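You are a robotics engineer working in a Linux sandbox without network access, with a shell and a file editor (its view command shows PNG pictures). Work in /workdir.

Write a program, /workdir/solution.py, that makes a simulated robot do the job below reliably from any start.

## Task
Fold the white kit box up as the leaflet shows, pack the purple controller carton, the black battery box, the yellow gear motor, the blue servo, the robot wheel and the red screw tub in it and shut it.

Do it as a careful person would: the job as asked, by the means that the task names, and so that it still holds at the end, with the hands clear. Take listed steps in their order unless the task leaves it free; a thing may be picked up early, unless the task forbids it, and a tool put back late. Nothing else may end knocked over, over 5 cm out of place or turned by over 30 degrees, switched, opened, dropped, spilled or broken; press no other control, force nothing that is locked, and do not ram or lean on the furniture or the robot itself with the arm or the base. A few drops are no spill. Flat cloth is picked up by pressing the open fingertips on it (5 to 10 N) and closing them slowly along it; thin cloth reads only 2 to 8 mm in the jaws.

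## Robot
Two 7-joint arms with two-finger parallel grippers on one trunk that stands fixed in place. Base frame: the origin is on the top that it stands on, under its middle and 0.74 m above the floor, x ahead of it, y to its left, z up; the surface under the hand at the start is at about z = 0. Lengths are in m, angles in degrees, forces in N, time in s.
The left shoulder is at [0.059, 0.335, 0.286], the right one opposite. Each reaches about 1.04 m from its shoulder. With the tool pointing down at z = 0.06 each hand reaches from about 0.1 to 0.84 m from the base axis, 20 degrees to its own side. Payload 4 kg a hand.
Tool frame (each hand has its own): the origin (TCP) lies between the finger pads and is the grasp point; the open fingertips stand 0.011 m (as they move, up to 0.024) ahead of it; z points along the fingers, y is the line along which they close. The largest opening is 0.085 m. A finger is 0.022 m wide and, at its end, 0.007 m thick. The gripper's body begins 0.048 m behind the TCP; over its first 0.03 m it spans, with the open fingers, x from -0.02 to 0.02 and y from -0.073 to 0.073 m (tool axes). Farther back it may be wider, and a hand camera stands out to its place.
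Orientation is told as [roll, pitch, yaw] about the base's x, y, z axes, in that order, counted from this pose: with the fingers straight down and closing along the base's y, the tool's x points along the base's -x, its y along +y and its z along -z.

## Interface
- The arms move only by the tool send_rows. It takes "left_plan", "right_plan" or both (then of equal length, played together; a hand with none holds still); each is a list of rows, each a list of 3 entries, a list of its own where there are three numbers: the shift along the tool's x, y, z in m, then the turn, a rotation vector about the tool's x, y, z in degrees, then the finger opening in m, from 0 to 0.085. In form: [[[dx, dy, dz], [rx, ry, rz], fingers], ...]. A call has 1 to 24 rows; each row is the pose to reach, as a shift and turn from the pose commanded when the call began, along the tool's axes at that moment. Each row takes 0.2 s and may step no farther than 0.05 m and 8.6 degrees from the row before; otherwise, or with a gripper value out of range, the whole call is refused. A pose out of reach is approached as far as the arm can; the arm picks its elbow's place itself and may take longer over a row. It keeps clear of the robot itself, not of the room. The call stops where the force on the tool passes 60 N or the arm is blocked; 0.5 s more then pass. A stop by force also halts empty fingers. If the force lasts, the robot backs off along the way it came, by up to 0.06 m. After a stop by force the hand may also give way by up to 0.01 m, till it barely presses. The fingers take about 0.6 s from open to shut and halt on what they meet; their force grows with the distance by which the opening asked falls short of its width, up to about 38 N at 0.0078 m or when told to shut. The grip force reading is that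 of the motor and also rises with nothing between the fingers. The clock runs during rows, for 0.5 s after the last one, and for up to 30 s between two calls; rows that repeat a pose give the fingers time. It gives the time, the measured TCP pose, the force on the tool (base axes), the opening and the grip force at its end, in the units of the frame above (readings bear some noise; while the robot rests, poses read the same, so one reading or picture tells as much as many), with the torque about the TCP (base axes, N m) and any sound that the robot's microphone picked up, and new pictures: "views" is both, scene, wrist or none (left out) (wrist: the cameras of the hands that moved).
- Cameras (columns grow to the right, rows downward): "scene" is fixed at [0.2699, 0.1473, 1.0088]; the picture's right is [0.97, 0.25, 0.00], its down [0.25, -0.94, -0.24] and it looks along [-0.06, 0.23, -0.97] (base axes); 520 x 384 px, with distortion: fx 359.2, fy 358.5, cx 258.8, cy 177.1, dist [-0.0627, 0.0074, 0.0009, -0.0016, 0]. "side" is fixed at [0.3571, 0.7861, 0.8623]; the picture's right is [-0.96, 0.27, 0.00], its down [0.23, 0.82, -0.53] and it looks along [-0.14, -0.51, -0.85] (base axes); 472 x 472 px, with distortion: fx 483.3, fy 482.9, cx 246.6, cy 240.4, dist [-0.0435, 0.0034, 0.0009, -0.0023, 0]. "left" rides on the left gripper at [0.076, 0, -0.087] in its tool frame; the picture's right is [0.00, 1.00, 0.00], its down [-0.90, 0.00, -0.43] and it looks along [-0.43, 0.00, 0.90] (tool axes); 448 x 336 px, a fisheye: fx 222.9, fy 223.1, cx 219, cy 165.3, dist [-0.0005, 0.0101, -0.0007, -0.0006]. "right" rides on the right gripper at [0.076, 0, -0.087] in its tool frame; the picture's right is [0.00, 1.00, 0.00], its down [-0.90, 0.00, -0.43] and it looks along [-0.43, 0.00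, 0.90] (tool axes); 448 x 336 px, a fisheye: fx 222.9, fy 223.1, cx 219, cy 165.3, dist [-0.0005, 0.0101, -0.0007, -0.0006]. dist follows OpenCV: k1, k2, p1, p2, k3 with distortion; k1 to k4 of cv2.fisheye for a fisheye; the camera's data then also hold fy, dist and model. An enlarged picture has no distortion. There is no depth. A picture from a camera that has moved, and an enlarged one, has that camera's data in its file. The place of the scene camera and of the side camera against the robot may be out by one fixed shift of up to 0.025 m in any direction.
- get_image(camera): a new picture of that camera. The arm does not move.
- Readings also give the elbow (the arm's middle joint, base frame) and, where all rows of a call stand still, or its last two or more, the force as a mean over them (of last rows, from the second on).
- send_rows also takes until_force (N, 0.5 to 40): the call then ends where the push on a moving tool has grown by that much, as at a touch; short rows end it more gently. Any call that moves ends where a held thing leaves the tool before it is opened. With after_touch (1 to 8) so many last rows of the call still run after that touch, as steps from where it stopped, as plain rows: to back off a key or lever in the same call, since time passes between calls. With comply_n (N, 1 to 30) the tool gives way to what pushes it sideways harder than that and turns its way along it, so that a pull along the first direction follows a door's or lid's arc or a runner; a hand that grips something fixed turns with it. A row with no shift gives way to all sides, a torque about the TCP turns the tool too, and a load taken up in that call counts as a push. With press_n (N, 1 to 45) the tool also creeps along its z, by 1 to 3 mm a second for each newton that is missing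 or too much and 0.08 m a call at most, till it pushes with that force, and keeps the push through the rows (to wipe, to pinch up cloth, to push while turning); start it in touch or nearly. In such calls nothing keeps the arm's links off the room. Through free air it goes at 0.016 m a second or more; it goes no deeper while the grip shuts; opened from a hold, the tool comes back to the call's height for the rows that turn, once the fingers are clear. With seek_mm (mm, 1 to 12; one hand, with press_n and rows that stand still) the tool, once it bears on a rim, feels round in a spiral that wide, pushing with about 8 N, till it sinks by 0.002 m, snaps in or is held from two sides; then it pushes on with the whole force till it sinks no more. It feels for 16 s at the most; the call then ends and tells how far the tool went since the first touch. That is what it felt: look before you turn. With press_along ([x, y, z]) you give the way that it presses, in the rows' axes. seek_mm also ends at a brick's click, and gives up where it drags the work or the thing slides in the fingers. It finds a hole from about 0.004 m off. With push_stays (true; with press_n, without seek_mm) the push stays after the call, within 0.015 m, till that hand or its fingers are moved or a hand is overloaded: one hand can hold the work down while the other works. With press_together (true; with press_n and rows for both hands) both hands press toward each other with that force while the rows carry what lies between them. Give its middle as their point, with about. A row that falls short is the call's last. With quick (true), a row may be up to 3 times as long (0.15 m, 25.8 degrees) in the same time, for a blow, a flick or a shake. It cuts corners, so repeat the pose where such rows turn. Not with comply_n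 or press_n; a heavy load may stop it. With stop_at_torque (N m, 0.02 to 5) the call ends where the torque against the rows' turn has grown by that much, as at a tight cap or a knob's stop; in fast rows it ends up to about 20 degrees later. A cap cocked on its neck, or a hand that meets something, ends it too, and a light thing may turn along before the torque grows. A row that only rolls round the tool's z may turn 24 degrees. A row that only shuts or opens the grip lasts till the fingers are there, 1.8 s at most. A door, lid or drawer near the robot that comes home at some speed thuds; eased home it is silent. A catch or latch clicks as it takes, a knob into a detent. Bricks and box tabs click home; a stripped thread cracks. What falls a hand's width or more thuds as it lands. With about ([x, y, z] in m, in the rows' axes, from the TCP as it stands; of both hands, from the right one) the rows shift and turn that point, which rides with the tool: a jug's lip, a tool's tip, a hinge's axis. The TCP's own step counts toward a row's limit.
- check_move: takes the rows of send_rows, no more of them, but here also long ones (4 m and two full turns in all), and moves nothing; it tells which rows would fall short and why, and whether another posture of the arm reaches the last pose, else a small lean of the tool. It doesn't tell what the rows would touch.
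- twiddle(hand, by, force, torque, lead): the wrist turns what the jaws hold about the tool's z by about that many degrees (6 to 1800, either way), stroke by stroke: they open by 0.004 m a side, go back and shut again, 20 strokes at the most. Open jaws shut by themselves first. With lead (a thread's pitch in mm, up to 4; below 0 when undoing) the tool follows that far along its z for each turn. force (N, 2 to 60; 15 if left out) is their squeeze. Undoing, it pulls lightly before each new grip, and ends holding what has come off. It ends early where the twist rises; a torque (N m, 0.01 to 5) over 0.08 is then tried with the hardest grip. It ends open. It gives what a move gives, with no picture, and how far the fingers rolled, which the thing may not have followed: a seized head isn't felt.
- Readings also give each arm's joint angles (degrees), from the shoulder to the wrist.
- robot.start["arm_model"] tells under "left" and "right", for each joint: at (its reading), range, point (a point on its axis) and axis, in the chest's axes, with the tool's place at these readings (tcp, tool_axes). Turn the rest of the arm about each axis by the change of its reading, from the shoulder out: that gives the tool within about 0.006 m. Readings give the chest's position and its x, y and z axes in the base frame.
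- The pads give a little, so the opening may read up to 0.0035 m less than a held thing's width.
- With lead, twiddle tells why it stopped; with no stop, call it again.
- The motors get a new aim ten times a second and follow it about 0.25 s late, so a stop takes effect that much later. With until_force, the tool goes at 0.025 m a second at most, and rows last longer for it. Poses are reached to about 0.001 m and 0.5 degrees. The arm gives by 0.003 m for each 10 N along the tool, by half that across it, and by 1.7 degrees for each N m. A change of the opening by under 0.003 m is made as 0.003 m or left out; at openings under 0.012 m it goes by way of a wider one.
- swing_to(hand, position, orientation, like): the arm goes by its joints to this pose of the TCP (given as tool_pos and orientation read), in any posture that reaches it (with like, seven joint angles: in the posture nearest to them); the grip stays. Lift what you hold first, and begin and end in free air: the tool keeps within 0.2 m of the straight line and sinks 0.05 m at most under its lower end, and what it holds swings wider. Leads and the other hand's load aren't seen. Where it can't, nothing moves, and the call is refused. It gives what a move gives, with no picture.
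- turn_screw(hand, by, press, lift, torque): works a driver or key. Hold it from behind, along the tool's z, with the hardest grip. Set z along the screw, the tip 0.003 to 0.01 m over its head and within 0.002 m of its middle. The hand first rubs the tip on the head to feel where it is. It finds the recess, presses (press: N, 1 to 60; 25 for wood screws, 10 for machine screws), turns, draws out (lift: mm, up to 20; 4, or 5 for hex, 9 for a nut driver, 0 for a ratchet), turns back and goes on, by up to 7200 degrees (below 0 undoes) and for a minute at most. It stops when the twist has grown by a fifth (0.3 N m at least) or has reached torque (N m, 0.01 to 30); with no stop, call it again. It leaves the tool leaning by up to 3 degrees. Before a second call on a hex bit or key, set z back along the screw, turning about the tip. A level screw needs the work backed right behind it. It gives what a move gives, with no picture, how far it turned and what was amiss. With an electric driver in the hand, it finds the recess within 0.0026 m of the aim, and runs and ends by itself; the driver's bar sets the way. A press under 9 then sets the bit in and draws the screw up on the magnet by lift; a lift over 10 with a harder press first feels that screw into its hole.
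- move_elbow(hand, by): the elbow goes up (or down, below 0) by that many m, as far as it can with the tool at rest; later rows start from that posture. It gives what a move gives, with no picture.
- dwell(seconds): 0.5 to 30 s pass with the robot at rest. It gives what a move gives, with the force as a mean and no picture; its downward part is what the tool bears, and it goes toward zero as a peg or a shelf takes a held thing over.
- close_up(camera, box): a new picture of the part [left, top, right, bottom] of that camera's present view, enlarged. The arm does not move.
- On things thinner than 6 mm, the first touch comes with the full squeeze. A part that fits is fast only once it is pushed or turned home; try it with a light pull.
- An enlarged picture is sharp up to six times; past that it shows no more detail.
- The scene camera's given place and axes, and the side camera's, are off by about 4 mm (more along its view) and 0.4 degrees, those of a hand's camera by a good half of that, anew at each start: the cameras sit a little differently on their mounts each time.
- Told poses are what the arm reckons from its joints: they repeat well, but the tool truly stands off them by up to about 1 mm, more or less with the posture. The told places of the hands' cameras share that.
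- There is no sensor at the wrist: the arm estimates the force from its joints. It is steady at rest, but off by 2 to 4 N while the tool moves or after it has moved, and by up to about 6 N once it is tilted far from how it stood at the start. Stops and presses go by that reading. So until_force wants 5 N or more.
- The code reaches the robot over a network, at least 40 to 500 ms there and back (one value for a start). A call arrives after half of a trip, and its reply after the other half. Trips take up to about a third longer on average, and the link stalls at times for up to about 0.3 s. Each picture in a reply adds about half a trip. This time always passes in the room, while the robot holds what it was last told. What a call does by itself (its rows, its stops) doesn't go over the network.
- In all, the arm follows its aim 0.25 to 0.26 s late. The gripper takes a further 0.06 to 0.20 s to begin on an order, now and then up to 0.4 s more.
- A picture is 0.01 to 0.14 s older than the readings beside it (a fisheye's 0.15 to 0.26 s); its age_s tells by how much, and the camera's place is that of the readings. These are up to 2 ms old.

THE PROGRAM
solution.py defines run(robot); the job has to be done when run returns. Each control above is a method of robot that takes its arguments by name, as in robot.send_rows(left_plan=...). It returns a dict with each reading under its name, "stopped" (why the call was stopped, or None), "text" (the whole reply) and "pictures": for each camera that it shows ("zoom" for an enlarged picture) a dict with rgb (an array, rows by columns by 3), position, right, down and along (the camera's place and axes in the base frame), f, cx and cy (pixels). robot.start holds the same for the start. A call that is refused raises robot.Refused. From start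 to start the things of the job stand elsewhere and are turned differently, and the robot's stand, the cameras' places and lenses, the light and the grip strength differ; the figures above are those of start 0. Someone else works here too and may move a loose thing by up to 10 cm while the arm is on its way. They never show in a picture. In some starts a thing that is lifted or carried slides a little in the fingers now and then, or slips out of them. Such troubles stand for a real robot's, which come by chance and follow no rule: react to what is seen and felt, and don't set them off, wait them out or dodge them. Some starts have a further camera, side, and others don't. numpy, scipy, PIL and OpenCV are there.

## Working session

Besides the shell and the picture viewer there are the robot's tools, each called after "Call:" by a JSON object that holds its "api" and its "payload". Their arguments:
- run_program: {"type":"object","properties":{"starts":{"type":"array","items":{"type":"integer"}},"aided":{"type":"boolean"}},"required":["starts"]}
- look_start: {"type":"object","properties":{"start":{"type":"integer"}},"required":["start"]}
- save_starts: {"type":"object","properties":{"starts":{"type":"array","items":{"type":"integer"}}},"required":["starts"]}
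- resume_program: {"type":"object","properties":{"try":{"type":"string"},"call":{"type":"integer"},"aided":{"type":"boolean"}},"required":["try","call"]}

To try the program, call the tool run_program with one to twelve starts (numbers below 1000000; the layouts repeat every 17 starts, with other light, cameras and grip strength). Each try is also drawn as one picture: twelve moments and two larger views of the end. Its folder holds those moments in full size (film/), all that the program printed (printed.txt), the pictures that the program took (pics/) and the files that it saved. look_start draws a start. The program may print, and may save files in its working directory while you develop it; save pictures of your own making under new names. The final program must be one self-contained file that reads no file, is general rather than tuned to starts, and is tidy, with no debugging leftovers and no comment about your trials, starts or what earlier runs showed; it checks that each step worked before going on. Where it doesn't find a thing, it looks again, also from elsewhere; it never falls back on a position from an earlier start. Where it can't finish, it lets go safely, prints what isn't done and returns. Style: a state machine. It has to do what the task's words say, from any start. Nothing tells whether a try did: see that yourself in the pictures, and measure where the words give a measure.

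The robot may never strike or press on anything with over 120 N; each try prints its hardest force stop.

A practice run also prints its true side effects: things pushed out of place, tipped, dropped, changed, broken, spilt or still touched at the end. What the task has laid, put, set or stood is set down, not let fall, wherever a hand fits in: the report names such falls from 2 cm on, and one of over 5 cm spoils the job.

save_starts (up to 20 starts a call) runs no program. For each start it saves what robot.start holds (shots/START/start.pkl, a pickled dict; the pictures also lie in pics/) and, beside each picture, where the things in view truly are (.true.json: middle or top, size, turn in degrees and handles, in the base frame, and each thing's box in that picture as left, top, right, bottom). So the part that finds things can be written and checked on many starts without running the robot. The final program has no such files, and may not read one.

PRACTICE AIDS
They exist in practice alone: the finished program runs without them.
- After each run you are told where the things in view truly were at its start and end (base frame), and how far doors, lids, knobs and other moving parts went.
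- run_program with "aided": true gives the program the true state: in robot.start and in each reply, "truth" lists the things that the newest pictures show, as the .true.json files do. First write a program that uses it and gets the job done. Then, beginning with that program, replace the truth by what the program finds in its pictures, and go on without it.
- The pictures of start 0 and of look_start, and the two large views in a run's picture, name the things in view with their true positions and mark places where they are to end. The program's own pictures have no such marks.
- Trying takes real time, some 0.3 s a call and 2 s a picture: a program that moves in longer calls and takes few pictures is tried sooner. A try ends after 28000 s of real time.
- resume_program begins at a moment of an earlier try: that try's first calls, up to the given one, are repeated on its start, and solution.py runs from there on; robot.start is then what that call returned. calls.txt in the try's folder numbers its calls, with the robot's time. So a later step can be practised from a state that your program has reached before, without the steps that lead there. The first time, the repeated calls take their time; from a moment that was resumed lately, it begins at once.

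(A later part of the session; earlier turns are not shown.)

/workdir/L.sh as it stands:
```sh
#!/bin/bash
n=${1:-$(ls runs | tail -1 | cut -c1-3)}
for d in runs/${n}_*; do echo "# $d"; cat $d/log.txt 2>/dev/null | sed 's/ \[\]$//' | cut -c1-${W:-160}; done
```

```bash
cd /workdir; cat src/35_placing.py src/40_motion.py
```

```text
# ---------------------------------------------------------------- where the box should lie

GOOD_MERIT, CARD_MARGIN = 0.008, 0.012
FLOOR_CORNERS = PANELS["floor"].outline


def slide_frames(start, goal, step=0.02):
    """The box's frames on its way from start to goal."""
    swing = wrap(goal.yaw - start.yaw)
    count = int(max(np.linalg.norm(goal.origin - start.origin), 0.3 * np.radians(abs(swing))) / step) + 2
    return [Frame.on_table(*(start.origin + share * (goal.origin - start.origin))[:2], start.yaw + share * swing)
            for share in np.linspace(0, 1, count)]


def placed_all(frames, points):
    return np.array([frame(points) for frame in frames])


class Placer:
    """Judges where on the table the box gives the arms room for what comes next."""

    def __init__(self, planner):
        self.planner, self.table, self.folds_ahead, folds = planner, None, {}, {}
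        for step in itertools.chain(*STAGES):
            self.folds_ahead[step] = Fold(step, folds)
            folds.update(folded(step))

    def card_room(self, points):
        """How far rows of card points are from things; what lies flat passes under the robot's feet."""
        raised = points[..., 2].max(0) > 0.006
        room = clearance(self.planner.room, points)
        return np.minimum(room, clearance(STAND, points[:, raised])) if raised.any() else room

    def footing(self, frames, points=FLOOR_CORNERS):
        return -self.table.distance(placed_all(frames, points) * (1, 1, 0)).max(-1)

    def plan(self, fold, box, joints_now=None, rough=False):
        """The hands' parts in a fold where the box lies, or None."""
        if self.card_room(box(fold.sweep)[None])[0] < 0.006 or self.footing([box], fold.sweep[:len(fold.sweep) // 8])[0] < 0.0:
            return None
        if rough:
            return self.planner.together(*fold.rough, box, tries=3)
        return self.planner.together(fold.work, fold.hold, box, joints_now)

    def prospect(self, box, stages):
        """About how many of the coming folds can be made where the box lies, the good ones counting more."""
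        total = 0.0
        for stage in stages:
            plans = [self.plan(self.folds_ahead[step], box, rough=True) for step in stage]
            merits = [plan[0] for plan in plans if plan and plan[0] > GOOD_MERIT - 0.006]
            total += sum(0.6 + 20 * m for m in merits)
            if len(merits) < len(stage):
                break
        return total

    def way_is_free(self, frames, rim):
        room = np.minimum(self.card_room(placed_all(frames, rim)), self.footing(frames))
        return room[-1] > CARD_MARGIN and room.min() > min(CARD_MARGIN, room[0]) - 0.003

    def candidates(self, box, around, rim, reach, swing, count):
        """Places near another that the box can be slid to."""
        random, found = self.planner.random, []
        for _ in range(40):
            tries = [around.moved(*spread) for spread in random.normal(0, 1, (100, 3)) * (reach, reach, swing)]
            fit = np.minimum(self.card_room(placed_all(tries, rim)), self.footing(tries)) > CARD_MARGIN
            found += [goal for goal, ok in zip(tries, fit) if ok and self.way_is_free(slide_frames(box, goal), rim)]
            if len(found) >= count:
                break
        return found[:count]

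    def move(self, box, folds, worth, joints_now=None, extra=()):
        """The best place to take the box to and how: (frames, choice), or None."""
        grips, rim = wall_grips(folds), rim_points(Frame(), folds)
        swing = 45 if grips else 0
        grips = grips or holds(FLOOR_SPOTS, [])
        few, rated = grips.thinned(24), []

        def rate(goals):
            for goal in goals:
                frames = slide_frames(box, goal, 0.06)
                if self.planner.alone(few.carried(frames), Frame()):
                    rated.append((worth(goal) - 0.02 * len(frames), goal))
            rated.sort(key=lambda entry: -entry[0])

        rate(self.candidates(box, box, rim, 0.11, swing, 70))
        for _, goal in rated[:3]:
            rate(self.candidates(box, goal, rim, 0.025, swing / 5, 8))
        for value, goal in rated[:5]:
            choice = self.planner.alone(grips.carried(slide_frames(box, goal, 0.06)), Frame(), joints_now)
            if choice:
                return value, goal, choice
        return None


# ---------------------------------------------------------------- moving the hands

MOST_ROWS, ROW_TURN = 24, 8.0


def between(a, b, share):
    twist = Rotation.from_matrix(a.axes.T @ b.axes).as_rotvec()
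    return Pose(a.position + (b.position - a.position) * share, a.axes @ Rotation.from_rotvec(twist * share).as_matrix(),
                a.width + (b.width - a.width) * share, b.pace)


def rows_needed(a, b):
    twist = np.degrees(Rotation.from_matrix(a.axes.T @ b.axes).magnitude())
    way = np.linalg.norm(b.position - a.position) + abs(b.width - a.width) / 2
    return max(1, int(np.ceil(max(way / b.pace, twist / ROW_TURN) - 1e-6)))


class Hands:
    """Both arms: what they read, what they were last told, and how they get about."""

    def __init__(self, robot, planner):
        self.robot, self.planner = robot, planner
        self.reading, self.aim, self.sounds = dict(robot.start), {}, []
        for hand in HANDS:
            self.aim[hand] = self.pose(hand)

    def note(self, reply):
        self.reading.update(reply)
        self.sounds += [str(value) for key, value in reply.items() if "sound" in key or "heard" in key]
        return reply

    def pose(self, hand):
        axes = Rotation.from_euler("xyz", self.reading[hand + "_orientation"], degrees=True).as_matrix() @ TOOL_DOWN
        return Pose(np.array(self.reading[hand + "_tool_pos"]), axes, np.clip(self.width(hand), 0, WIDEST))

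    def width(self, hand):
        return self.reading[hand + "_width"]

    def force(self, hand):
        return np.array(self.reading[hand + "_wrist_force"])

    def joints(self):
        return {hand: np.radians(self.reading[hand + "_joint angles"]) for hand in HANDS}

    def spheres(self, hand):
        return self.planner.arms[hand].spheres(self.joints()[hand][None], self.aim[hand].width)

    def settle(self, hand):
        self.aim[hand] = self.pose(hand)._replace(width=self.aim[hand].width)

    def follow(self, ways, may_stop=False, **options):
        """Take the hands through their lists of poses together; True unless the robot stopped on the way."""
        rows, last = [], {hand: self.aim[hand] for hand in ways}
        for goals in zip(*ways.values()):
            goals = {hand: self.loaded(hand, goal) for hand, goal in zip(ways, goals)}
            count = max(rows_needed(last[hand], goal) for hand, goal in goals.items())
            rows += [{hand: between(last[hand], goal, (i + 1) / count) for hand, goal in goals.items()}
                     for i in range(count)]
            last = goals
        while rows:
            batch = rows[:MOST_ROWS]
            plans = {hand + "_plan": [self.row(self.aim[hand], row[hand]) for row in batch] for hand in ways}
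            reply = self.note(self.robot.send_rows(**plans, **options))
            self.aim.update(batch[-1])
            stop, short = reply["stopped"] or "", any("out of reach" in key for key in reply)
            if not stop and not short:
                rows = rows[MOST_ROWS:]
                continue
            for hand in ways:
                self.settle(hand)
            if may_stop and not short:
                return False
            if "left the tool" not in stop:
                raise Trouble(stop or "a pose is out of reach")
            rest = rows[int(re.search(r"row (\d+)", stop).group(1)):] or rows[-1:]
            return self.follow({hand: [row[hand] for row in rest] for hand in ways}, **options)
        return True

    @staticmethod
    def row(origin, pose):
        shift = origin.axes.T @ (pose.position - origin.position)
        twist = Rotation.from_matrix(origin.axes.T @ pose.axes).as_rotvec(degrees=True)
        return [shift.round(5).tolist(), twist.round(3).tolist(), float(np.clip(pose.width, 0, WIDEST))]

    def shift(self, hand, by, pace=FAST, **options):
        aim = self.aim[hand]
        return self.follow({hand: [aim._replace(position=aim.position + by, pace=pace)]}, **options)

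    def set_jaws(self, hand, width):
        if abs(width - self.aim[hand].width) > 0.002:
            self.follow({hand: [self.aim[hand]._replace(width=width)]})

    def give(self, hand):
        return self.planner.arms[hand].give(self.joints()[hand])

    def push(self, hand):
        """The force that the hand puts on things, from how far it stays behind its aim."""
        return np.linalg.solve(self.give(hand), self.aim[hand].position - self.pose(hand).position)

    def loaded(self, hand, pose):
        """The aim at which the hand bears straight down at a pose with its load."""
        return pose._replace(position=pose.position - pose.load * self.give(hand) @ Z, load=0.0) if pose.load else pose

    def swing(self, hand, joints, splits=2):
        """Swing to a posture; where the arm finds no way, take it in halves and at last by rows."""
        position, axes = (a[0] for a in self.planner.arms[hand].forward(joints[None])[:2])
        angles = Rotation.from_matrix(axes @ TOOL_DOWN).as_euler("xyz", degrees=True)
        try:
            reply = self.note(self.robot.swing_to(hand=hand, position=position.tolist(), orientation=angles.tolist(),
                                                  like=np.degrees(joints).round(2).tolist()))
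        except self.robot.Refused:
            log("swing refused", hand, np.degrees(self.joints()[hand]).round(), np.degrees(joints).round(), splits)
            if not splits:
                self.follow({hand: [Pose(position, axes, self.aim[hand].width, 0.025)]})
                return
            self.swing(hand, (self.joints()[hand] + joints) / 2, splits - 1)
            self.swing(hand, joints, splits - 1)
            return
        self.settle(hand)
        if reply["stopped"]:
            raise Trouble(reply["stopped"])

    def itinerary(self, goals, widths, obstacles, keep_off):
        """Swings, one arm at a time, that end in the goal postures with an idle arm clear of the work."""
        now, idle = self.joints(), [hand for hand in HANDS if hand not in goals]
        in_the_way = [hand for hand in idle if gap_between(self.spheres(hand), keep_off[OTHER[hand]], ARM_RADII) < 0.03]
        orders = [] if in_the_way else [[(hand, goals[hand]) for hand in order] for order in itertools.permutations(goals)]
        for rank in range(3):
            for hand in in_the_way or HANDS:
                rests = self.planner.rests(hand, now, obstacles, keep_off.get(OTHER[hand]))
                if rank < len(rests):
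                    orders.append([(hand, rests[rank])] + [(h, goals[h]) for h in (OTHER[hand], hand) if h in goals])
        for effort in (0, 1, 3):
            for order in orders:
                joints, swings = dict(now), []
                for hand, goal in order:
                    other = self.planner.arms[OTHER[hand]].spheres(joints[OTHER[hand]][None], widths[OTHER[hand]])
                    postures = self.planner.route(hand, joints[hand], goal, widths[hand], obstacles, other, effort)
                    if postures is None:
                        break
                    joints[hand] = goal
                    swings.append((hand, postures))
                else:
                    return swings
        raise Trouble("no free way for the arms")

    def bring(self, choices, frame, obstacles):
        """Take the hands to where their strokes begin."""
        starts = {choice.hand: choice.stroke.placed(frame).poses()[0] for choice in choices}
        goals = {c.hand: self.planner.arms[c.hand].refine(c.joints[0], *starts[c.hand][:2]) for c in choices}
        widths = {hand: max(self.aim[hand].width, starts.get(hand, self.aim[hand]).width) for hand in HANDS}
        now = self.joints()
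        for hand, postures in self.itinerary(goals, widths, obstacles, {c.hand: c.spheres for c in choices}):
            if len(postures) > 1 or np.abs(postures[0] - now[hand]).max() > 0.05:
                for joints in postures:
                    self.swing(hand, joints)
                now = self.joints()
        self.follow({hand: [pose._replace(pace=FAST)] for hand, pose in starts.items()})
```

```bash
cd /workdir; cat dev.py devroom.py devmodel.py e17.py e9.py t4.py
```

```text
WATCH={}
def print(*a):
    open('log.txt','a').write(' '.join(str(x) for x in a)+'\n')
log=print
np.set_printoptions(precision=4,suppress=True,linewidth=200)
class Dev:
    def __init__(s,robot,layout=None,folds=None):
        s.robot=robot; s.T={}
        s.planner=Planner(robot.start if 'arm_model' in robot.start else DEV_START)
        s.hands=Hands(robot,s.planner); s.folds=dict(folds or {}); s.see()
        if layout is None:
            c=np.array(s.T['white kit box']['centre']); layout=min(DEV_TRUTH,key=lambda i:np.linalg.norm(c-DEV_TRUTH[i]['white kit box']['centre']))
        s.planner.things=room_from_truth(DEV_TRUTH[layout]); s.T0=DEV_TRUTH[layout]; s.placer=Placer(s.planner); s.placer.table=table_from_truth(DEV_TRUTH[layout])
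    def take(s,r):
        got={t['name'].replace('white kit box ',''):t for t in r.get('truth') or []}; s.T.update(got)
        if 'white kit box' in got: b=got['white kit box']; s.box=Frame.on_table(*b['centre'][:2],b['yaw'])
        return got
    def see(s,cam='scene',tag=None):
        got=s.take(s.robot.get_image(camera=cam))
        if tag is not None: print(tag,'t',s.hands.reading['time'],s.box.origin[:2],round(s.box.yaw),got.get('white kit box',{}).get('tilt'),' '.join('%s=%g'%(''.join(w[0] for w in k.split())+k[-1]*(k=='lid'),round(t['now'])) for k,t in got.items() if 'now' in t and abs(t['now'])>1.5),s.hands.sounds); s.hands.sounds=[]
    def fold(s,step,watch=(),plan=None):
        if plan is None: f=Fold(step,s.folds); plan=s.planner.together(f.work,f.hold,s.box,s.hands.joints())
        if plan is None: print(step,'no plan'); return False
        _,w,h=plan; H=s.hands
        print('==',step,w.hand,round(plan[0],3),'z',w.stroke.axes[:,2].round(2),'at',w.stroke.rows[3,:2],'hold',h.stroke.rows[-1,:2],h.stroke.axes[:,2].round(2))
        H.bring([w,h],s.box,standing_blocks(s.box,s.folds))
        hp=h.stroke.placed(s.box).poses(); H.follow({h.hand:hp[1:]})
        wp=w.stroke.placed(s.box).poses(); i0=1
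        def lag(): return ((H.pose(w.hand).position-H.aim[w.hand].position)@s.box.axes*1000).round(1)
        if 'outward' in w.stroke.note:
            out=s.box.axes@w.stroke.note['outward']; shift=0; name=step.replace('wing','lid wing').replace('tuck','lid').replace('front wall','inner wall')
            for k in range(3):
                sh=lambda ps:[p._replace(position=p.position+out*shift) for p in ps]
                H.follow({w.hand:sh(wp[1:BITE_ROW+1])}); l1=lag()
                H.follow({w.hand:sh(wp[BITE_ROW+1:PEEL_ROWS-2])}); l2=lag()
                H.follow({w.hand:sh(wp[PEEL_ROWS-2:PEEL_ROWS])}); s.see(w.hand,'  peel lean %d %s %s'%(w.stroke.note['lean'],l1,l2))
                if s.T[name]['now']+(name=='inner wall')*s.T.get('wall top',{'now':0})['now']>15: break
            i0=PEEL_ROWS
        for i in watch:
            i%=len(wp)
            H.follow({w.hand:wp[i0:i+1]}); i0=i+1
            s.see(w.hand,'  %d F%s w%.4f%s'%(i,(H.push(w.hand)@s.box.axes).round(1),H.width(w.hand),' CLICK'*('click' in H.reading['text'])))
        H.follow({w.hand:wp[i0:]}); H.follow({h.hand:hp[-2::-1]})
        s.see(w.hand,'  done'); s.folds.update(folded(step)); return True
    def carry(s,goal,c):
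        H=s.hands; H.bring([c],s.box,standing_blocks(s.box,s.folds)); h=c.hand
        ps=c.stroke.placed(s.box).poses()
        if 'wall' in c.stroke.note:
            H.follow({h:ps[1:]+ps[-1:]*2}); print('  grip',c.stroke.note,H.width(h))
            H.follow({h:[c.stroke.placed(f).poses()[-1]._replace(pace=0.02) for f in slide_frames(s.box,goal)[1:]]})
            H.follow({h:c.stroke.placed(goal).poses()[-2::-1]})
        else:
            H.follow({h:ps[1:]}); H.shift(h,goal.origin-s.box.origin,EASY); H.shift(h,ps[0].position-ps[-1].position+0.02*Z)
        s.see(h,'  moved want %s %d'%(goal.origin[:2],goal.yaw))
    def auto(s,stages):
        stages=[list(k) for k in stages]; moves=0
        while stages:
            plans=[(s.placer.plan(Fold(k,s.folds),s.box,s.hands.joints()),k) for k in stages[0]]
            plans=[p for p in plans if p[0] and p[0][0]>GOOD_MERIT-0.003-0.004*moves]
            if plans:
                p,k=max(plans,key=lambda p:p[0][0]); s.fold(k,WATCH.get(k.split()[-1],()) if k!='front wall' else (),p); stages[0].remove(k); stages=[k for k in stages if k]; moves=0; continue
            m=s.placer.move(s.box,s.folds,lambda g:s.placer.prospect(g,stages),s.hands.joints()); moves+=1
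            if m is None or moves>3: print('STUCK'); return False
            s.carry(m[1],m[2])
        return True
    def pack(s,name):
        H=s.hands; kind=KINDS[name]; t=s.T.get(name) or s.T0[name]; item=Frame((*t['centre'][:2],0.004),turn(Z,t['yaw']))
        slot=s.box@Frame((*kind.slot,CARD),turn(Z,90)); pl=s.planner.without('tray'); best=None
        for lean in GRIP_LEANS:
            for hand in HANDS:
                a=pl.alone(pick_strokes(kind,lean),item,H.joints(),(hand,))
                b=a and pl.alone(place_strokes(kind,lean),slot,{hand:a.joints[-1]},(hand,))
                if b:
                    m=merit(min(a.room,b.room),a.price+b.price)
                    if best is None or m>best[0]: best=(m,a,b)
        if not best: print(name,'no plan'); return
        m,a,b=best; h=a.hand; ob=standing_blocks(s.box,s.folds)
        H.bring([a],item,ob); f0=H.force(h); H.follow({h:a.stroke.placed(item).poses(1)}); w=H.width(h); g=H.reading[h+'_gripper_force']
        H.bring([b],slot,ob); H.follow({h:b.stroke.placed(slot).poses(1)})
        s.see(h); t=s.T.get(name); print(name,h,round(m,3),a.stroke.note,w,g,'t',H.reading['time'],t and s.box.local(t['centre']).round(3))
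    def shut(s,watch,opts=None):
        H=s.hands; c=s.planner.alone(opts or shut_strokes(),s.box,H.joints())
        if not c: print('no shut plan'); return
        h=c.hand; print('shut',h,c.room,c.stroke.axes[:,2].round(2),c.stroke.rows[0,0])
        H.bring([c],s.box,standing_blocks(s.box,s.folds)); ps=c.stroke.placed(s.box).poses(); i0=1
        for i in watch:
            H.follow({h:ps[i0:i+1]}); i0=i+1; s.see('scene','  %d F%s'%(i,(H.push(h)@s.box.axes).round(1)))
        if ps[i0:]: H.follow({h:ps[i0:]})
        s.see('scene','  done'); return h
def room_from_truth(T):
    """dev only: obstacles from the truth"""
    room={}
    t=T.get('box leaflet',{'centre':[-0.2,0.27],'yaw':100}); f=Frame.on_table(*t['centre'][:2],t['yaw'])
    sheet=f@Frame((0,-0.0965,0),turn(X,63))
    room['leaflet']=Block(sheet,vec(-0.21,0,-0.1),vec(0.21,0.297,0.002))
    box=T['white kit box']; odd=box['yaw']<60
    table=Frame.on_table(0,0,-90 if odd else 45)
    its=[T[n]['centre'] for n in T if n.split()[0] in('purple','black','yellow','blue','robot','red') and 'size' in T[n]]
    ys=[T[n]['yaw'] for n in ('purple controller carton','black battery box','yellow gear motor') if n in T]
    c=np.mean(its,0); tr=Frame.on_table(c[0],c[1],np.mean(ys))
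    room['tray']=Block(tr,vec(-0.095,-0.125,0),vec(0.095,0.125,0.024))
    s=table.local(c)[0]
    cl=table(vec(s,-0.2,0)) if not odd else vec(-0.13,-0.15,0)
    room['cloth']=Post(cl[0],cl[1],0.1,0,0.07)
    room['wall']=Block(table,vec(-2,-1.5,-1),vec(2,-0.45 if not odd else -0.42,2))
    return room
def table_from_truth(T):
    if T['white kit box']['yaw']<60: return Block(Frame(),vec(-0.42,-0.4,-1),vec(0.37,1.2,1))
    return Block(Frame.on_table(0,0,45),vec(-0.8,-0.45,-1),vec(1.0,0.245,1))
DEV_START={'arm_model': {'left': {'at': [-55.19, 25.71, 25.89, 84.11, -11.43, 72.82, -97.76], 'range': [[-175.0, 175.0], [-126.0, 126.0], [-175.0, 175.0], [2.0, 145.0], [-175.0, 175.0], [-117.0, 117.0], [-175.0, 175.0]], 'point': [[0.06, 0.33, -0.1283], [0.0556, 0.3331, 0.0], [0.1025, 0.4117, 0.1896], [0.1607, 0.4854, 0.3779], [0.1938, 0.6814, 0.315], [0.2076, 0.7817, 0.2837], [0.2077, 0.7816, 0.1162]], 'axis': [[0.0, 0.0, -1.0], [-0.821, 0.5709, 0.0], [0.2477, 0.3562, 0.901], [-0.9632, 0.1906, 0.1894], [0.1291, 0.9465, -0.2959], [-0.9908, 0.1352, 0.0002], [-0.0003, -0.0004, -1.0]], 'slides': [False, False, False, False, False, False, False], 'tcp': [0.2077, 0.7815, -0.0258], 'tool_axes': [[-1.0, 0.0002, 0.0003], [0.0002, 1.0, -0.0004], [-0.0003, -0.0004, -1.0]]}, 'right': {'at': [53.12, 26.68, 2.54, 68.18, -1.17, 85.13, 129.29], 'range': [[-175.0, 175.0], [-126.0, 126.0], [-175.0, 175.0], [2.0, 145.0], [-175.0, 175.0], [-117.0, 117.0], [-175.0, 175.0]], 'point': [[0.06, -0.33, -0.1283], [0.0643, -0.3332, 0.0], [0.1261, -0.2615, 0.188], [0.1778, -0.1819, 0.3759], [0.3043, -0.0171, 0.3582], [0.371, 0.0648, 0.3493], [0.3708, 0.065, 0.1818]], 'axis': [[0.0, 0.0, 1.0], [-0.7999, 0.6002, 0.0], [-0.2694, -0.3591, -0.8936], [-0.7753, 0.6313, -0.0199], [-0.6305, -0.7716, 0.0843], [-0.7743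, 0.6328, 0.0005], [0.0, -0.0008, 1.0]], 'slides': [False, False, False, False, False, False, False], 'tcp': [0.3708, 0.0651, 0.0398], 'tool_axes': [[-1.0, -0.0006, 0.0], [-0.0006, 1.0, 0.0008], [0.0, 0.0008, -1.0]]}}, 'chest position': [0.0001, -0.0001, 0.2858]}
DEV_TRUTH={0: {'white kit box': {'centre': [0.23, 0.247, 0.001], 'size': [0.202, 0.149, 0.002], 'yaw': 134.0}, 'purple controller carton': {'centre': [0.495, 0.463, 0.013], 'size': [0.054, 0.034, 0.018], 'yaw': -139.0}, 'black battery box': {'centre': [0.428, 0.405, 0.013], 'size': [0.052, 0.028, 0.017], 'yaw': -142.0}, 'yellow gear motor': {'centre': [0.446, 0.52, 0.014], 'size': [0.052, 0.022, 0.02], 'yaw': -138.0}, 'blue servo': {'centre': [0.38, 0.462, 0.012], 'size': [0.042, 0.034, 0.016], 'yaw': -141.0}, 'robot wheel': {'centre': [0.397, 0.578, 0.013], 'size': [0.042, 0.042, 0.018], 'yaw': -137.0}, 'red screw tub': {'centre': [0.33, 0.521, 0.014], 'size': [0.037, 0.036, 0.019], 'yaw': -140.0}, 'box leaflet': {'centre': [0.326, -0.022, 0.133], 'size': [0.42, 0.193, 0.265], 'yaw': -143.0}, 'goods tray': {'centre': [0.413, 0.492, 0.005], 'size': [0.19, 0.25, 0.009], 'yaw': -140.0}}, 1: {'white kit box': {'centre': [0.31, 0.35, 0.001], 'size': [0.202, 0.149, 0.002], 'yaw': 127.0}, 'purple controller carton': {'centre': [0.608, 0.663, 0.013], 'size': [0.054, 0.034, 0.018], 'yaw': -115.0}, 'black battery box': {'centre': [0.569, 0.584, 0.013], 'size': [0.052, 0.028, 0.017], 'yaw': -118.0}, 'yellow gear motor': {'centre': [0.539, 0.697, 0.014], 'size': [0.052, 0.022, 0.02], 'yaw': -114.0}, 'blue servo': {'centre': [0.502, 0.617, 0.012], 'size': [0.042, 0.034, 0.016], 'yaw': -117.0}, 'robot wheel': {'centre': [0.471, 0.73, 0.013], 'size': [0.042, 0.042, 0.018], 'yaw': -113.0}, 'red screw tub': {'centre': [0.432, 0.651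, 0.014], 'size': [0.037, 0.036, 0.019], 'yaw': -116.0}, 'box leaflet': {'centre': [0.548, 0.109, 0.133], 'size': [0.42, 0.193, 0.265], 'yaw': -137.0}}, 2: {'white kit box': {'centre': [0.327, 0.381, 0.001], 'size': [0.202, 0.149, 0.002], 'yaw': 117.0}, 'purple controller carton': {'centre': [0.62, 0.603, 0.013], 'size': [0.054, 0.034, 0.018], 'yaw': -132.0}, 'black battery box': {'centre': [0.561, 0.539, 0.013], 'size': [0.052, 0.028, 0.017], 'yaw': -135.0}, 'yellow gear motor': {'centre': [0.564, 0.655, 0.014], 'size': [0.052, 0.022, 0.02], 'yaw': -131.0}, 'blue servo': {'centre': [0.506, 0.589, 0.012], 'size': [0.042, 0.034, 0.016], 'yaw': -134.0}, 'robot wheel': {'centre': [0.508, 0.706, 0.013], 'size': [0.042, 0.042, 0.018], 'yaw': -130.0}, 'red screw tub': {'centre': [0.449, 0.642, 0.014], 'size': [0.037, 0.036, 0.019], 'yaw': -133.0}, 'goods tray': {'centre': [0.535, 0.623, 0.005], 'size': [0.19, 0.25, 0.009], 'yaw': -133.0}, 'box leaflet': {'centre': [0.534, 0.149, 0.133], 'size': [0.42, 0.193, 0.265], 'yaw': -132.0}}, 3: {'white kit box': {'centre': [0.293, 0.362, 0.001], 'size': [0.202, 0.149, 0.002], 'yaw': 130.0}, 'purple controller carton': {'centre': [0.611, 0.609, 0.013], 'size': [0.054, 0.034, 0.018], 'yaw': -147.0}, 'black battery box': {'centre': [0.536, 0.562, 0.013], 'size': [0.052, 0.028, 0.017], 'yaw': -150.0}, 'yellow gear motor': {'centre': [0.571, 0.673, 0.014], 'size': [0.052, 0.022, 0.02], 'yaw': -146.0}, 'blue servo': {'centre': [0.497, 0.625, 0.012], 'size': [0.042, 0.034, 0.016], 'yaw': -149.0}, 'robot wheel': {'centre': [0.531, 0.738, 0.013], 'size': [0.042, 0.042, 0.018], 'yaw': -145.0}, 'red screw tub': {'centre': [0.456, 0.691, 0.014], 'size': [0.037, 0.036, 0.019], 'yaw': -148.0}, 'goods tray': {'centre': [0.533, 0.65, 0.005], 'size': [0.19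, 0.25, 0.009], 'yaw': -148.0}, 'box leaflet': {'centre': [0.509, 0.189, 0.133], 'size': [0.42, 0.193, 0.265], 'yaw': -128.0}}, 4: {'white kit box': {'centre': [0.298, 0.37, 0.001], 'size': [0.202, 0.149, 0.002], 'yaw': 110.0}, 'purple controller carton': {'centre': [0.62, 0.601, 0.013], 'size': [0.054, 0.034, 0.018], 'yaw': -140.0}, 'black battery box': {'centre': [0.551, 0.546, 0.013], 'size': [0.052, 0.028, 0.017], 'yaw': -143.0}, 'yellow gear motor': {'centre': [0.572, 0.66, 0.014], 'size': [0.052, 0.022, 0.02], 'yaw': -139.0}, 'blue servo': {'centre': [0.505, 0.604, 0.012], 'size': [0.042, 0.034, 0.016], 'yaw': -142.0}, 'robot wheel': {'centre': [0.524, 0.72, 0.013], 'size': [0.042, 0.042, 0.018], 'yaw': -138.0}, 'red screw tub': {'centre': [0.456, 0.665, 0.014], 'size': [0.037, 0.036, 0.019], 'yaw': -141.0}, 'box leaflet': {'centre': [0.499, 0.135, 0.133], 'size': [0.42, 0.193, 0.265], 'yaw': -122.0}}, 5: {'white kit box': {'centre': [0.138, 0.11, 0.001], 'size': [0.202, 0.149, 0.002], 'yaw': 126.0}, 'purple controller carton': {'centre': [0.389, 0.397, 0.013], 'size': [0.054, 0.034, 0.018], 'yaw': -139.0}, 'black battery box': {'centre': [0.322, 0.341, 0.013], 'size': [0.052, 0.028, 0.017], 'yaw': -142.0}, 'yellow gear motor': {'centre': [0.34, 0.455, 0.014], 'size': [0.052, 0.022, 0.02], 'yaw': -138.0}, 'blue servo': {'centre': [0.274, 0.397, 0.012], 'size': [0.042, 0.034, 0.016], 'yaw': -141.0}, 'robot wheel': {'centre': [0.291, 0.514, 0.013], 'size': [0.042, 0.042, 0.018], 'yaw': -137.0}, 'red screw tub': {'centre': [0.224, 0.457, 0.014], 'size': [0.037, 0.036, 0.019], 'yaw': -140.0}, 'box leaflet': {'centre': [0.319, -0.067, 0.133], 'size': [0.42, 0.193, 0.265], 'yaw': -143.0}, 'goods tray': {'centre': [0.307, 0.427, 0.005], 'size': [0.19, 0.25, 0.009], 'yaw':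 -140.0}}, 6: {'white kit box': {'centre': [0.275, 0.306, 0.001], 'size': [0.202, 0.149, 0.002], 'yaw': 146.0}, 'purple controller carton': {'centre': [0.543, 0.549, 0.013], 'size': [0.054, 0.034, 0.018], 'yaw': -131.0}, 'black battery box': {'centre': [0.484, 0.484, 0.013], 'size': [0.052, 0.028, 0.017], 'yaw': -134.0}, 'yellow gear motor': {'centre': [0.487, 0.6, 0.014], 'size': [0.052, 0.022, 0.02], 'yaw': -130.0}, 'blue servo': {'centre': [0.429, 0.533, 0.012], 'size': [0.042, 0.034, 0.016], 'yaw': -133.0}, 'robot wheel': {'centre': [0.431, 0.651, 0.013], 'size': [0.042, 0.042, 0.018], 'yaw': -129.0}, 'red screw tub': {'centre': [0.371, 0.586, 0.014], 'size': [0.037, 0.036, 0.019], 'yaw': -132.0}, 'box leaflet': {'centre': [0.467, 0.069, 0.133], 'size': [0.42, 0.193, 0.265], 'yaw': -138.0}, 'goods tray': {'centre': [0.457, 0.567, 0.005], 'size': [0.19, 0.25, 0.009], 'yaw': -132.0}}, 7: {'white kit box': {'centre': [0.288, 0.365, 0.001], 'size': [0.202, 0.149, 0.002], 'yaw': 143.0}, 'purple controller carton': {'centre': [0.616, 0.633, 0.013], 'size': [0.054, 0.034, 0.018], 'yaw': -127.0}, 'black battery box': {'centre': [0.562, 0.563, 0.013], 'size': [0.052, 0.028, 0.017], 'yaw': -130.0}, 'yellow gear motor': {'centre': [0.555, 0.679, 0.014], 'size': [0.052, 0.022, 0.02], 'yaw': -126.0}, 'blue servo': {'centre': [0.503, 0.608, 0.012], 'size': [0.042, 0.034, 0.016], 'yaw': -129.0}, 'robot wheel': {'centre': [0.495, 0.726, 0.013], 'size': [0.042, 0.042, 0.018], 'yaw': -125.0}, 'red screw tub': {'centre': [0.441, 0.656, 0.014], 'size': [0.037, 0.036, 0.019], 'yaw': -128.0}, 'box leaflet': {'centre': [0.524, 0.168, 0.133], 'size': [0.42, 0.193, 0.265], 'yaw': -137.0}, 'goods tray': {'centre': [0.528, 0.645, 0.005], 'size': [0.19, 0.25, 0.009], 'yaw': -128.0}}, 8: {'white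 kit box': {'centre': [0.221, 0.224, 0.001], 'size': [0.202, 0.149, 0.002], 'yaw': 140.0}, 'purple controller carton': {'centre': [0.465, 0.456, 0.013], 'size': [0.054, 0.034, 0.018], 'yaw': -147.0}, 'black battery box': {'centre': [0.39, 0.41, 0.013], 'size': [0.052, 0.028, 0.017], 'yaw': -150.0}, 'yellow gear motor': {'centre': [0.425, 0.521, 0.014], 'size': [0.052, 0.022, 0.02], 'yaw': -146.0}, 'blue servo': {'centre': [0.352, 0.473, 0.012], 'size': [0.042, 0.034, 0.016], 'yaw': -149.0}, 'robot wheel': {'centre': [0.386, 0.585, 0.013], 'size': [0.042, 0.042, 0.018], 'yaw': -145.0}, 'red screw tub': {'centre': [0.311, 0.539, 0.014], 'size': [0.037, 0.036, 0.019], 'yaw': -148.0}, 'box leaflet': {'centre': [0.375, -0.018, 0.133], 'size': [0.42, 0.193, 0.265], 'yaw': -135.0}, 'goods tray': {'centre': [0.388, 0.498, 0.005], 'size': [0.19, 0.25, 0.009], 'yaw': -148.0}}, 9: {'white kit box': {'centre': [0.204, 0.225, 0.001], 'size': [0.202, 0.149, 0.002], 'yaw': 144.0}, 'purple controller carton': {'centre': [0.475, 0.446, 0.013], 'size': [0.054, 0.034, 0.018], 'yaw': -140.0}, 'black battery box': {'centre': [0.407, 0.39, 0.013], 'size': [0.052, 0.028, 0.017], 'yaw': -143.0}, 'yellow gear motor': {'centre': [0.427, 0.504, 0.014], 'size': [0.052, 0.022, 0.02], 'yaw': -139.0}, 'blue servo': {'centre': [0.36, 0.447, 0.012], 'size': [0.042, 0.034, 0.016], 'yaw': -142.0}, 'robot wheel': {'centre': [0.379, 0.563, 0.013], 'size': [0.042, 0.042, 0.018], 'yaw': -138.0}, 'red screw tub': {'centre': [0.31, 0.507, 0.014], 'size': [0.037, 0.036, 0.019], 'yaw': -141.0}, 'box leaflet': {'centre': [0.382, 0.031, 0.133], 'size': [0.42, 0.193, 0.265], 'yaw': -125.0}, 'goods tray': {'centre': [0.393, 0.477, 0.005], 'size': [0.19, 0.25, 0.009], 'yaw': -141.0}}, 10: {'white kit box': {'centre':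 [0.141, 0.177, 0.001], 'size': [0.202, 0.149, 0.002], 'yaw': -12.0}, 'purple controller carton': {'centre': [0.115, -0.169, 0.013], 'size': [0.054, 0.034, 0.018], 'yaw': 89.0}, 'black battery box': {'centre': [0.118, -0.081, 0.013], 'size': [0.052, 0.028, 0.017], 'yaw': 86.0}, 'yellow gear motor': {'centre': [0.191, -0.172, 0.014], 'size': [0.052, 0.022, 0.02], 'yaw': 90.0}, 'blue servo': {'centre': [0.192, -0.084, 0.012], 'size': [0.042, 0.034, 0.016], 'yaw': 87.0}, 'robot wheel': {'centre': [0.267, -0.175, 0.013], 'size': [0.042, 0.042, 0.018], 'yaw': 91.0}, 'red screw tub': {'centre': [0.27, -0.087, 0.014], 'size': [0.037, 0.036, 0.019], 'yaw': 88.0}, 'goods tray': {'centre': [0.193, -0.128, 0.005], 'size': [0.19, 0.25, 0.009], 'yaw': 88.0}}, 11: {'white kit box': {'centre': [0.219, 0.214, 0.001], 'size': [0.202, 0.149, 0.002], 'yaw': 124.0}, 'purple controller carton': {'centre': [0.482, 0.481, 0.013], 'size': [0.054, 0.034, 0.018], 'yaw': -143.0}, 'black battery box': {'centre': [0.411, 0.43, 0.013], 'size': [0.052, 0.028, 0.017], 'yaw': -146.0}, 'yellow gear motor': {'centre': [0.438, 0.543, 0.014], 'size': [0.052, 0.022, 0.02], 'yaw': -142.0}, 'blue servo': {'centre': [0.367, 0.49, 0.012], 'size': [0.042, 0.034, 0.016], 'yaw': -145.0}, 'robot wheel': {'centre': [0.393, 0.605, 0.013], 'size': [0.042, 0.042, 0.018], 'yaw': -141.0}, 'red screw tub': {'centre': [0.322, 0.553, 0.014], 'size': [0.037, 0.036, 0.019], 'yaw': -144.0}, 'box leaflet': {'centre': [0.381, -0.032, 0.133], 'size': [0.42, 0.193, 0.265], 'yaw': -130.0}, 'goods tray': {'centre': [0.402, 0.517, 0.005], 'size': [0.19, 0.25, 0.009], 'yaw': -144.0}}, 12: {'white kit box': {'centre': [0.108, 0.122, 0.001], 'size': [0.202, 0.149, 0.002], 'yaw': 124.0}, 'purple controller carton': {'centre': [0.405, 0.376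, 0.013], 'size': [0.054, 0.034, 0.018], 'yaw': -133.0}, 'black battery box': {'centre': [0.344, 0.313, 0.013], 'size': [0.052, 0.028, 0.017], 'yaw': -136.0}, 'yellow gear motor': {'centre': [0.35, 0.429, 0.014], 'size': [0.052, 0.022, 0.02], 'yaw': -132.0}, 'blue servo': {'centre': [0.291, 0.364, 0.012], 'size': [0.042, 0.034, 0.016], 'yaw': -135.0}, 'robot wheel': {'centre': [0.295, 0.482, 0.013], 'size': [0.042, 0.042, 0.018], 'yaw': -131.0}, 'red screw tub': {'centre': [0.234, 0.418, 0.014], 'size': [0.037, 0.036, 0.019], 'yaw': -134.0}, 'goods tray': {'centre': [0.32, 0.397, 0.005], 'size': [0.19, 0.25, 0.009], 'yaw': -134.0}, 'box leaflet': {'centre': [0.257, -0.102, 0.133], 'size': [0.42, 0.193, 0.265], 'yaw': -146.0}}, 13: {'white kit box': {'centre': [0.116, 0.126, 0.001], 'size': [0.202, 0.149, 0.002], 'yaw': 113.0}, 'purple controller carton': {'centre': [0.416, 0.439, 0.013], 'size': [0.054, 0.034, 0.018], 'yaw': -118.0}, 'black battery box': {'centre': [0.373, 0.362, 0.013], 'size': [0.052, 0.028, 0.017], 'yaw': -121.0}, 'yellow gear motor': {'centre': [0.35, 0.476, 0.014], 'size': [0.052, 0.022, 0.02], 'yaw': -117.0}, 'blue servo': {'centre': [0.308, 0.398, 0.012], 'size': [0.042, 0.034, 0.016], 'yaw': -120.0}, 'robot wheel': {'centre': [0.283, 0.513, 0.013], 'size': [0.042, 0.042, 0.018], 'yaw': -116.0}, 'red screw tub': {'centre': [0.24, 0.436, 0.014], 'size': [0.037, 0.036, 0.019], 'yaw': -119.0}, 'box leaflet': {'centre': [0.365, -0.054, 0.133], 'size': [0.42, 0.193, 0.265], 'yaw': -135.0}, 'goods tray': {'centre': [0.328, 0.437, 0.005], 'size': [0.19, 0.25, 0.009], 'yaw': -119.0}}, 14: {'white kit box': {'centre': [0.274, 0.33, 0.001], 'size': [0.202, 0.149, 0.002], 'yaw': 124.0}, 'purple controller carton': {'centre': [0.538, 0.54, 0.013], 'size': [0.054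, 0.034, 0.018], 'yaw': -149.0}, 'black battery box': {'centre': [0.462, 0.496, 0.013], 'size': [0.052, 0.028, 0.017], 'yaw': -152.0}, 'yellow gear motor': {'centre': [0.501, 0.606, 0.014], 'size': [0.052, 0.022, 0.02], 'yaw': -148.0}, 'blue servo': {'centre': [0.425, 0.56, 0.012], 'size': [0.042, 0.034, 0.016], 'yaw': -151.0}, 'robot wheel': {'centre': [0.463, 0.672, 0.013], 'size': [0.042, 0.042, 0.018], 'yaw': -147.0}, 'red screw tub': {'centre': [0.386, 0.628, 0.014], 'size': [0.037, 0.036, 0.019], 'yaw': -150.0}, 'box leaflet': {'centre': [0.43, 0.055, 0.133], 'size': [0.42, 0.193, 0.265], 'yaw': -137.0}, 'goods tray': {'centre': [0.462, 0.584, 0.005], 'size': [0.19, 0.25, 0.009], 'yaw': -150.0}}, 15: {'white kit box': {'centre': [0.321, 0.37, 0.001], 'size': [0.202, 0.149, 0.002], 'yaw': 144.0}, 'purple controller carton': {'centre': [0.617, 0.601, 0.013], 'size': [0.054, 0.034, 0.018], 'yaw': -147.0}, 'black battery box': {'centre': [0.542, 0.554, 0.013], 'size': [0.052, 0.028, 0.017], 'yaw': -150.0}, 'yellow gear motor': {'centre': [0.577, 0.665, 0.014], 'size': [0.052, 0.022, 0.02], 'yaw': -146.0}, 'blue servo': {'centre': [0.503, 0.617, 0.012], 'size': [0.042, 0.034, 0.016], 'yaw': -149.0}, 'robot wheel': {'centre': [0.536, 0.729, 0.013], 'size': [0.042, 0.042, 0.018], 'yaw': -145.0}, 'red screw tub': {'centre': [0.462, 0.683, 0.014], 'size': [0.037, 0.036, 0.019], 'yaw': -148.0}, 'box leaflet': {'centre': [0.44, 0.11, 0.133], 'size': [0.42, 0.193, 0.265], 'yaw': -129.0}, 'goods tray': {'centre': [0.539, 0.642, 0.005], 'size': [0.19, 0.25, 0.009], 'yaw': -148.0}}, 16: {'white kit box': {'centre': [0.209, 0.176, 0.001], 'size': [0.202, 0.149, 0.002], 'yaw': 139.0}, 'purple controller carton': {'centre': [0.471, 0.452, 0.013], 'size': [0.054, 0.034, 0.018], 'yaw':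 -145.0}, 'black battery box': {'centre': [0.398, 0.403, 0.013], 'size': [0.052, 0.028, 0.017], 'yaw': -148.0}, 'yellow gear motor': {'centre': [0.428, 0.515, 0.014], 'size': [0.052, 0.022, 0.02], 'yaw': -144.0}, 'blue servo': {'centre': [0.356, 0.464, 0.012], 'size': [0.042, 0.034, 0.016], 'yaw': -147.0}, 'robot wheel': {'centre': [0.386, 0.578, 0.013], 'size': [0.042, 0.042, 0.018], 'yaw': -143.0}, 'red screw tub': {'centre': [0.313, 0.529, 0.014], 'size': [0.037, 0.036, 0.019], 'yaw': -146.0}, 'box leaflet': {'centre': [0.384, -0.043, 0.133], 'size': [0.42, 0.193, 0.265], 'yaw': -135.0}, 'goods tray': {'centre': [0.392, 0.49, 0.005], 'size': [0.19, 0.25, 0.009], 'yaw': -146.0}}}
def run(robot):
    d=Dev(robot,2,{'left side':89,'right side':89,**{e:87 for e in EARS},**folded('inner wall')}); H=d.hands
    H.aim['right']=H.aim['right']._replace(width=0); H.shift('right',vec(0,0,0.1))
    d.auto([LID_FLAPS])
    for n in KINDS: d.pack(n)
def run(robot):
    WATCH.update(ear=(4,7,13),wall=(8,9,11,13,14,15,18))
    d=Dev(robot); d.auto(STAGES); d.see('scene','end')
import glob,sys,time
for f in sorted(glob.glob('src/[123]*.py'))+['devroom.py']: exec(open(f).read())
import lib
pc=None
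for i in map(int,sys.argv[1:]):
    st=lib.start(i); T=lib.truth(i); pl=Planner(st); pl.room=room_from_truth(T); b=T['white kit box']; box=Frame.on_table(*b['centre'][:2],b['yaw'])
    pc=pc or Placer(pl); pc.planner=pl; pc.table=table_from_truth(T)
    stages=[list(s) for s in STAGES]; folds={}; out=[]; t0=time.time(); moves=0
    while stages:
        plans=[(pc.plan(Fold(s,folds),box),s) for s in stages[0]]
        plans=[p for p in plans if p[0] and p[0][0]>GOOD_MERIT-0.006*moves]
        if plans:
            p,s=max(plans,key=lambda p:p[0][0]); out.append('%s:%s%d'%(''.join(w[0] for w in s.split()),p[1].hand[0],p[0]*1000))
            stages[0].remove(s); folds.update(folded(s)); stages=[s for s in stages if s]; moves=0; continue
        m=pc.move(box,folds,lambda g:pc.prospect(g,stages))
        moves+=1
        if m is None or moves>2: out.append('STUCK'); break
        out.append('[%.1f %s %d,%d,%d]'%(m[0],m[2].hand[0],*((m[1].origin-box.origin)[:2]*100),wrap(m[1].yaw-box.yaw))); box=m[1]
    print(i,' '.join(out),round(time.time()-t0),flush=True)
```

Call:
{"api": "resume_program", "payload": {"try": "runs/031_start2", "call": 116, "aided": true}}

```text
start 2: the program ran to its end; ended at 446 s after 88 calls; force stops 0; side effects: none; picture: runs/032_start2/film.png
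truly, at the start (base frame, m): white kit box middle [0.327, 0.381, 0.001], turned 117.0 degrees; purple controller carton middle [0.62, 0.603, 0.013], turned -132.0 degrees; white kit box inside top [0.326, 0.381, 0.002], turned 117.0 degrees; black battery box middle [0.561, 0.539, 0.013], turned -135.0 degrees; yellow gear motor middle [0.564, 0.655, 0.014], turned -131.0 degrees; blue servo middle [0.506, 0.589, 0.012], turned -134.0 degrees; robot wheel middle [0.508, 0.706, 0.013], turned -130.0 degrees; red screw tub middle [0.449, 0.642, 0.014], turned -133.0 degrees; goods tray middle [0.535, 0.623, 0.005], turned -133.0 degrees; box leaflet middle [0.534, 0.149, 0.133], turned -132.0 degrees; white kit box right front ear middle [0.359, 0.541, 0.001], turned to -0.0 degrees (shut 90.0, open 0.0); white kit box inner wall middle [0.468, 0.454, 0.001], turned to -0.0 degrees (shut 90.0, open 0.0); white kit box wall top middle [0.443, 0.441, 0.001], turned to -0.0 degrees (shut 90.0, open 0.0); white kit box front wall middle [0.417, 0.428, 0.001], turned to -0.0 degrees (shut 90.0, open 0.0); white kit box left back ear middle [0.297, 0.222, 0.001], turned to 0.0 degrees (shut 90.0, open 0.0); white kit box left lid wing middle [0.202, 0.183, 0.001], turned to 0.0 degrees (shut 90.0, open 0.0)
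truly, at the end (base frame, m): white kit box middle [0.405, 0.479, 0.001], turned 136.0 degrees; purple controller carton middle [0.389, 0.534, 0.011], turned -134.0 degrees; white kit box inside top [0.404, 0.478, 0.002], turned 136.0 degrees; black battery box middle [0.381, 0.456, 0.011], turned -132.0 degrees; yellow gear motor middle [0.418, 0.505, 0.012], turned -138.0 degrees; blue servo middle [0.347, 0.487, 0.01], turned -133.0 degrees; robot wheel middle [0.455, 0.47, 0.011], turned -134.0 degrees; red screw tub middle [0.414, 0.423, 0.012], turned -134.0 degrees; white kit box left back ear middle [0.406, 0.375, 0.028], turned to 85.7 degrees (shut 90.0, open 0.0); white kit box lid flap middle [0.211, 0.278, 0.022], turned to 65.0 degrees (shut 90.0, open 0.0); white kit box left side middle [0.478, 0.409, 0.028], turned to 89.0 degrees (shut 90.0, open 0.0); white kit box left lid wing middle [0.335, 0.266, 0.022], turned to 91.9 degrees (shut 90.0, open 0.0); white kit box wall top middle [0.455, 0.532, 0.054], turned to 84.8 degrees (shut 90.0, open 0.0); white kit box lid middle [0.267, 0.336, 0.001], turned to -0.1 degrees (shut 90.0, open 0.0); white kit box back wall middle [0.335, 0.406, 0.001], turned to 0.1 degrees (shut 90.0, open 0.0); white kit box inner wall middle [0.453, 0.529, 0.028], turned to 94.4 degrees (shut 90.0, open 0.0)
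truly, parts that move: white kit box right front ear turns from 90 (shut) to 0 (open) degrees: -0 at the start, -0 to 89.8 on the way, 89.6 at the end; white kit box inner wall turns from 90 (shut) to 0 (open) degrees: -0 at the start, -0 to 105.3 on the way, 94.4 at the end; white kit box wall top turns from 90 (shut) to 0 (open) degrees: -0 at the start, -0 to 87.5 on the way, 84.8 at the end; white kit box front wall turns from 90 (shut) to 0 (open) degrees: -0 at the start, -0 to 90.3 on the way, 89.5 at the end; white kit box left back ear turns from 90 (shut) to 0 (open) degrees: 0 at the start, 0 to 85.8 on the way, 85.7 at the end; white kit box left lid wing turns from 90 (shut) to 0 (open) degrees: 0 at the start, 0 to 172 on the way, 91.9 at the end; white kit box back wall turns from 90 (shut) to 0 (open) degrees: 0.2 at the start, -0.4 to 1.8 on the way, 0.1 at the end; white kit box right back ear turns from 90 (shut) to 0 (open) degrees: 86.5 at the start, 86.3 to 86.5 on the way, 86.3 at the end
```

```bash
cd /workdir; W=220 ./L.sh 032; tail -3 runs/032_start2/calls.txt
```

```text
# runs/032_start2
== left wing right 0.019 z [ 0.    0.21 -0.98] at [-0.1492  0.2165] hold [0.03 0.15] [ 0.    0.5  -0.87]
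  peel lean -12 [-6.7 -0.8  0.4] [-3.1  0.4  2.9] t 268.7 [0.33  0.377] 114 0 llw=27 rbe=86 lbe=86 rs=89
  done t 278.8 [0.33  0.377] 114 0 llw=92 rbe=86 lbe=86 rs=89
  grip {'wall': 'left side'} 0.0021
  moved want [0.4025 0.4778] 136 t 298.6 [0.404 0.479] 136 0 ls=90 lbe=86 wt=85 iw=94 fw=90 rbe=86 rs=89
== tuck flap right 0.022 z [ 0.21  0.   -0.98] at [0.    0.321] hold [0.075 0.15 ] [ 0.    0.26 -0.97]
  peel lean -12 [0.7 5.2 0.4] [0.1 1.9 3.7] t 318.2 [0.404 0.48 ] 136 0 lf=27 rbe=86 rs=89 llw=92 lbe=86
  done t 324.9 [0.404 0.48 ] 136 0 lf=65 rbe=86 llw=92 rs=89 lbe=86
== right wing left 0.018 z [ 0.    0.41 -0.91] at [0.1492 0.1965] hold [-0.03  0.25] [ 0.26 -0.   -0.97]
  peel lean 24 [ 3.6 -0.8 -0.1] [ 2.3 -1.5  1.3] t 340.3 [0.405 0.479] 136 0 lf=65 rlw=26 llw=92 rbe=86 lbe=86 rs=89
  done t 350.3 [0.405 0.479] 136 0 rlw=92 lf=65 llw=92 rbe=86 lbe=86 rs=89
purple controller carton left 0.025 {'lean': 0} 0.0336 16.5 t 368.7 [ 0.046 -0.028  0.011]
black battery box left 0.027 {'lean': 0} 0.0281 16.3 t 384.1 [0.001 0.034 0.011]
yellow gear motor left 0.027 {'lean': 0} 0.0221 16.9 t 401.2 [ 0.004 -0.027  0.012]
blue servo left 0.028 {'lean': 0} 0.034 17.5 t 415.9 [0.047 0.035 0.01 ]
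robot wheel left 0.027 {'lean': 0} 0.0421 13.2 t 431.8 [-0.042 -0.028  0.011]
red screw tub left 0.028 {'lean': 0} 0.0361 12.7 t 446.0 [-0.045  0.034  0.012]
202 441.8 s send_rows
203 446.0 s send_rows
204 446.1 s get_image
```

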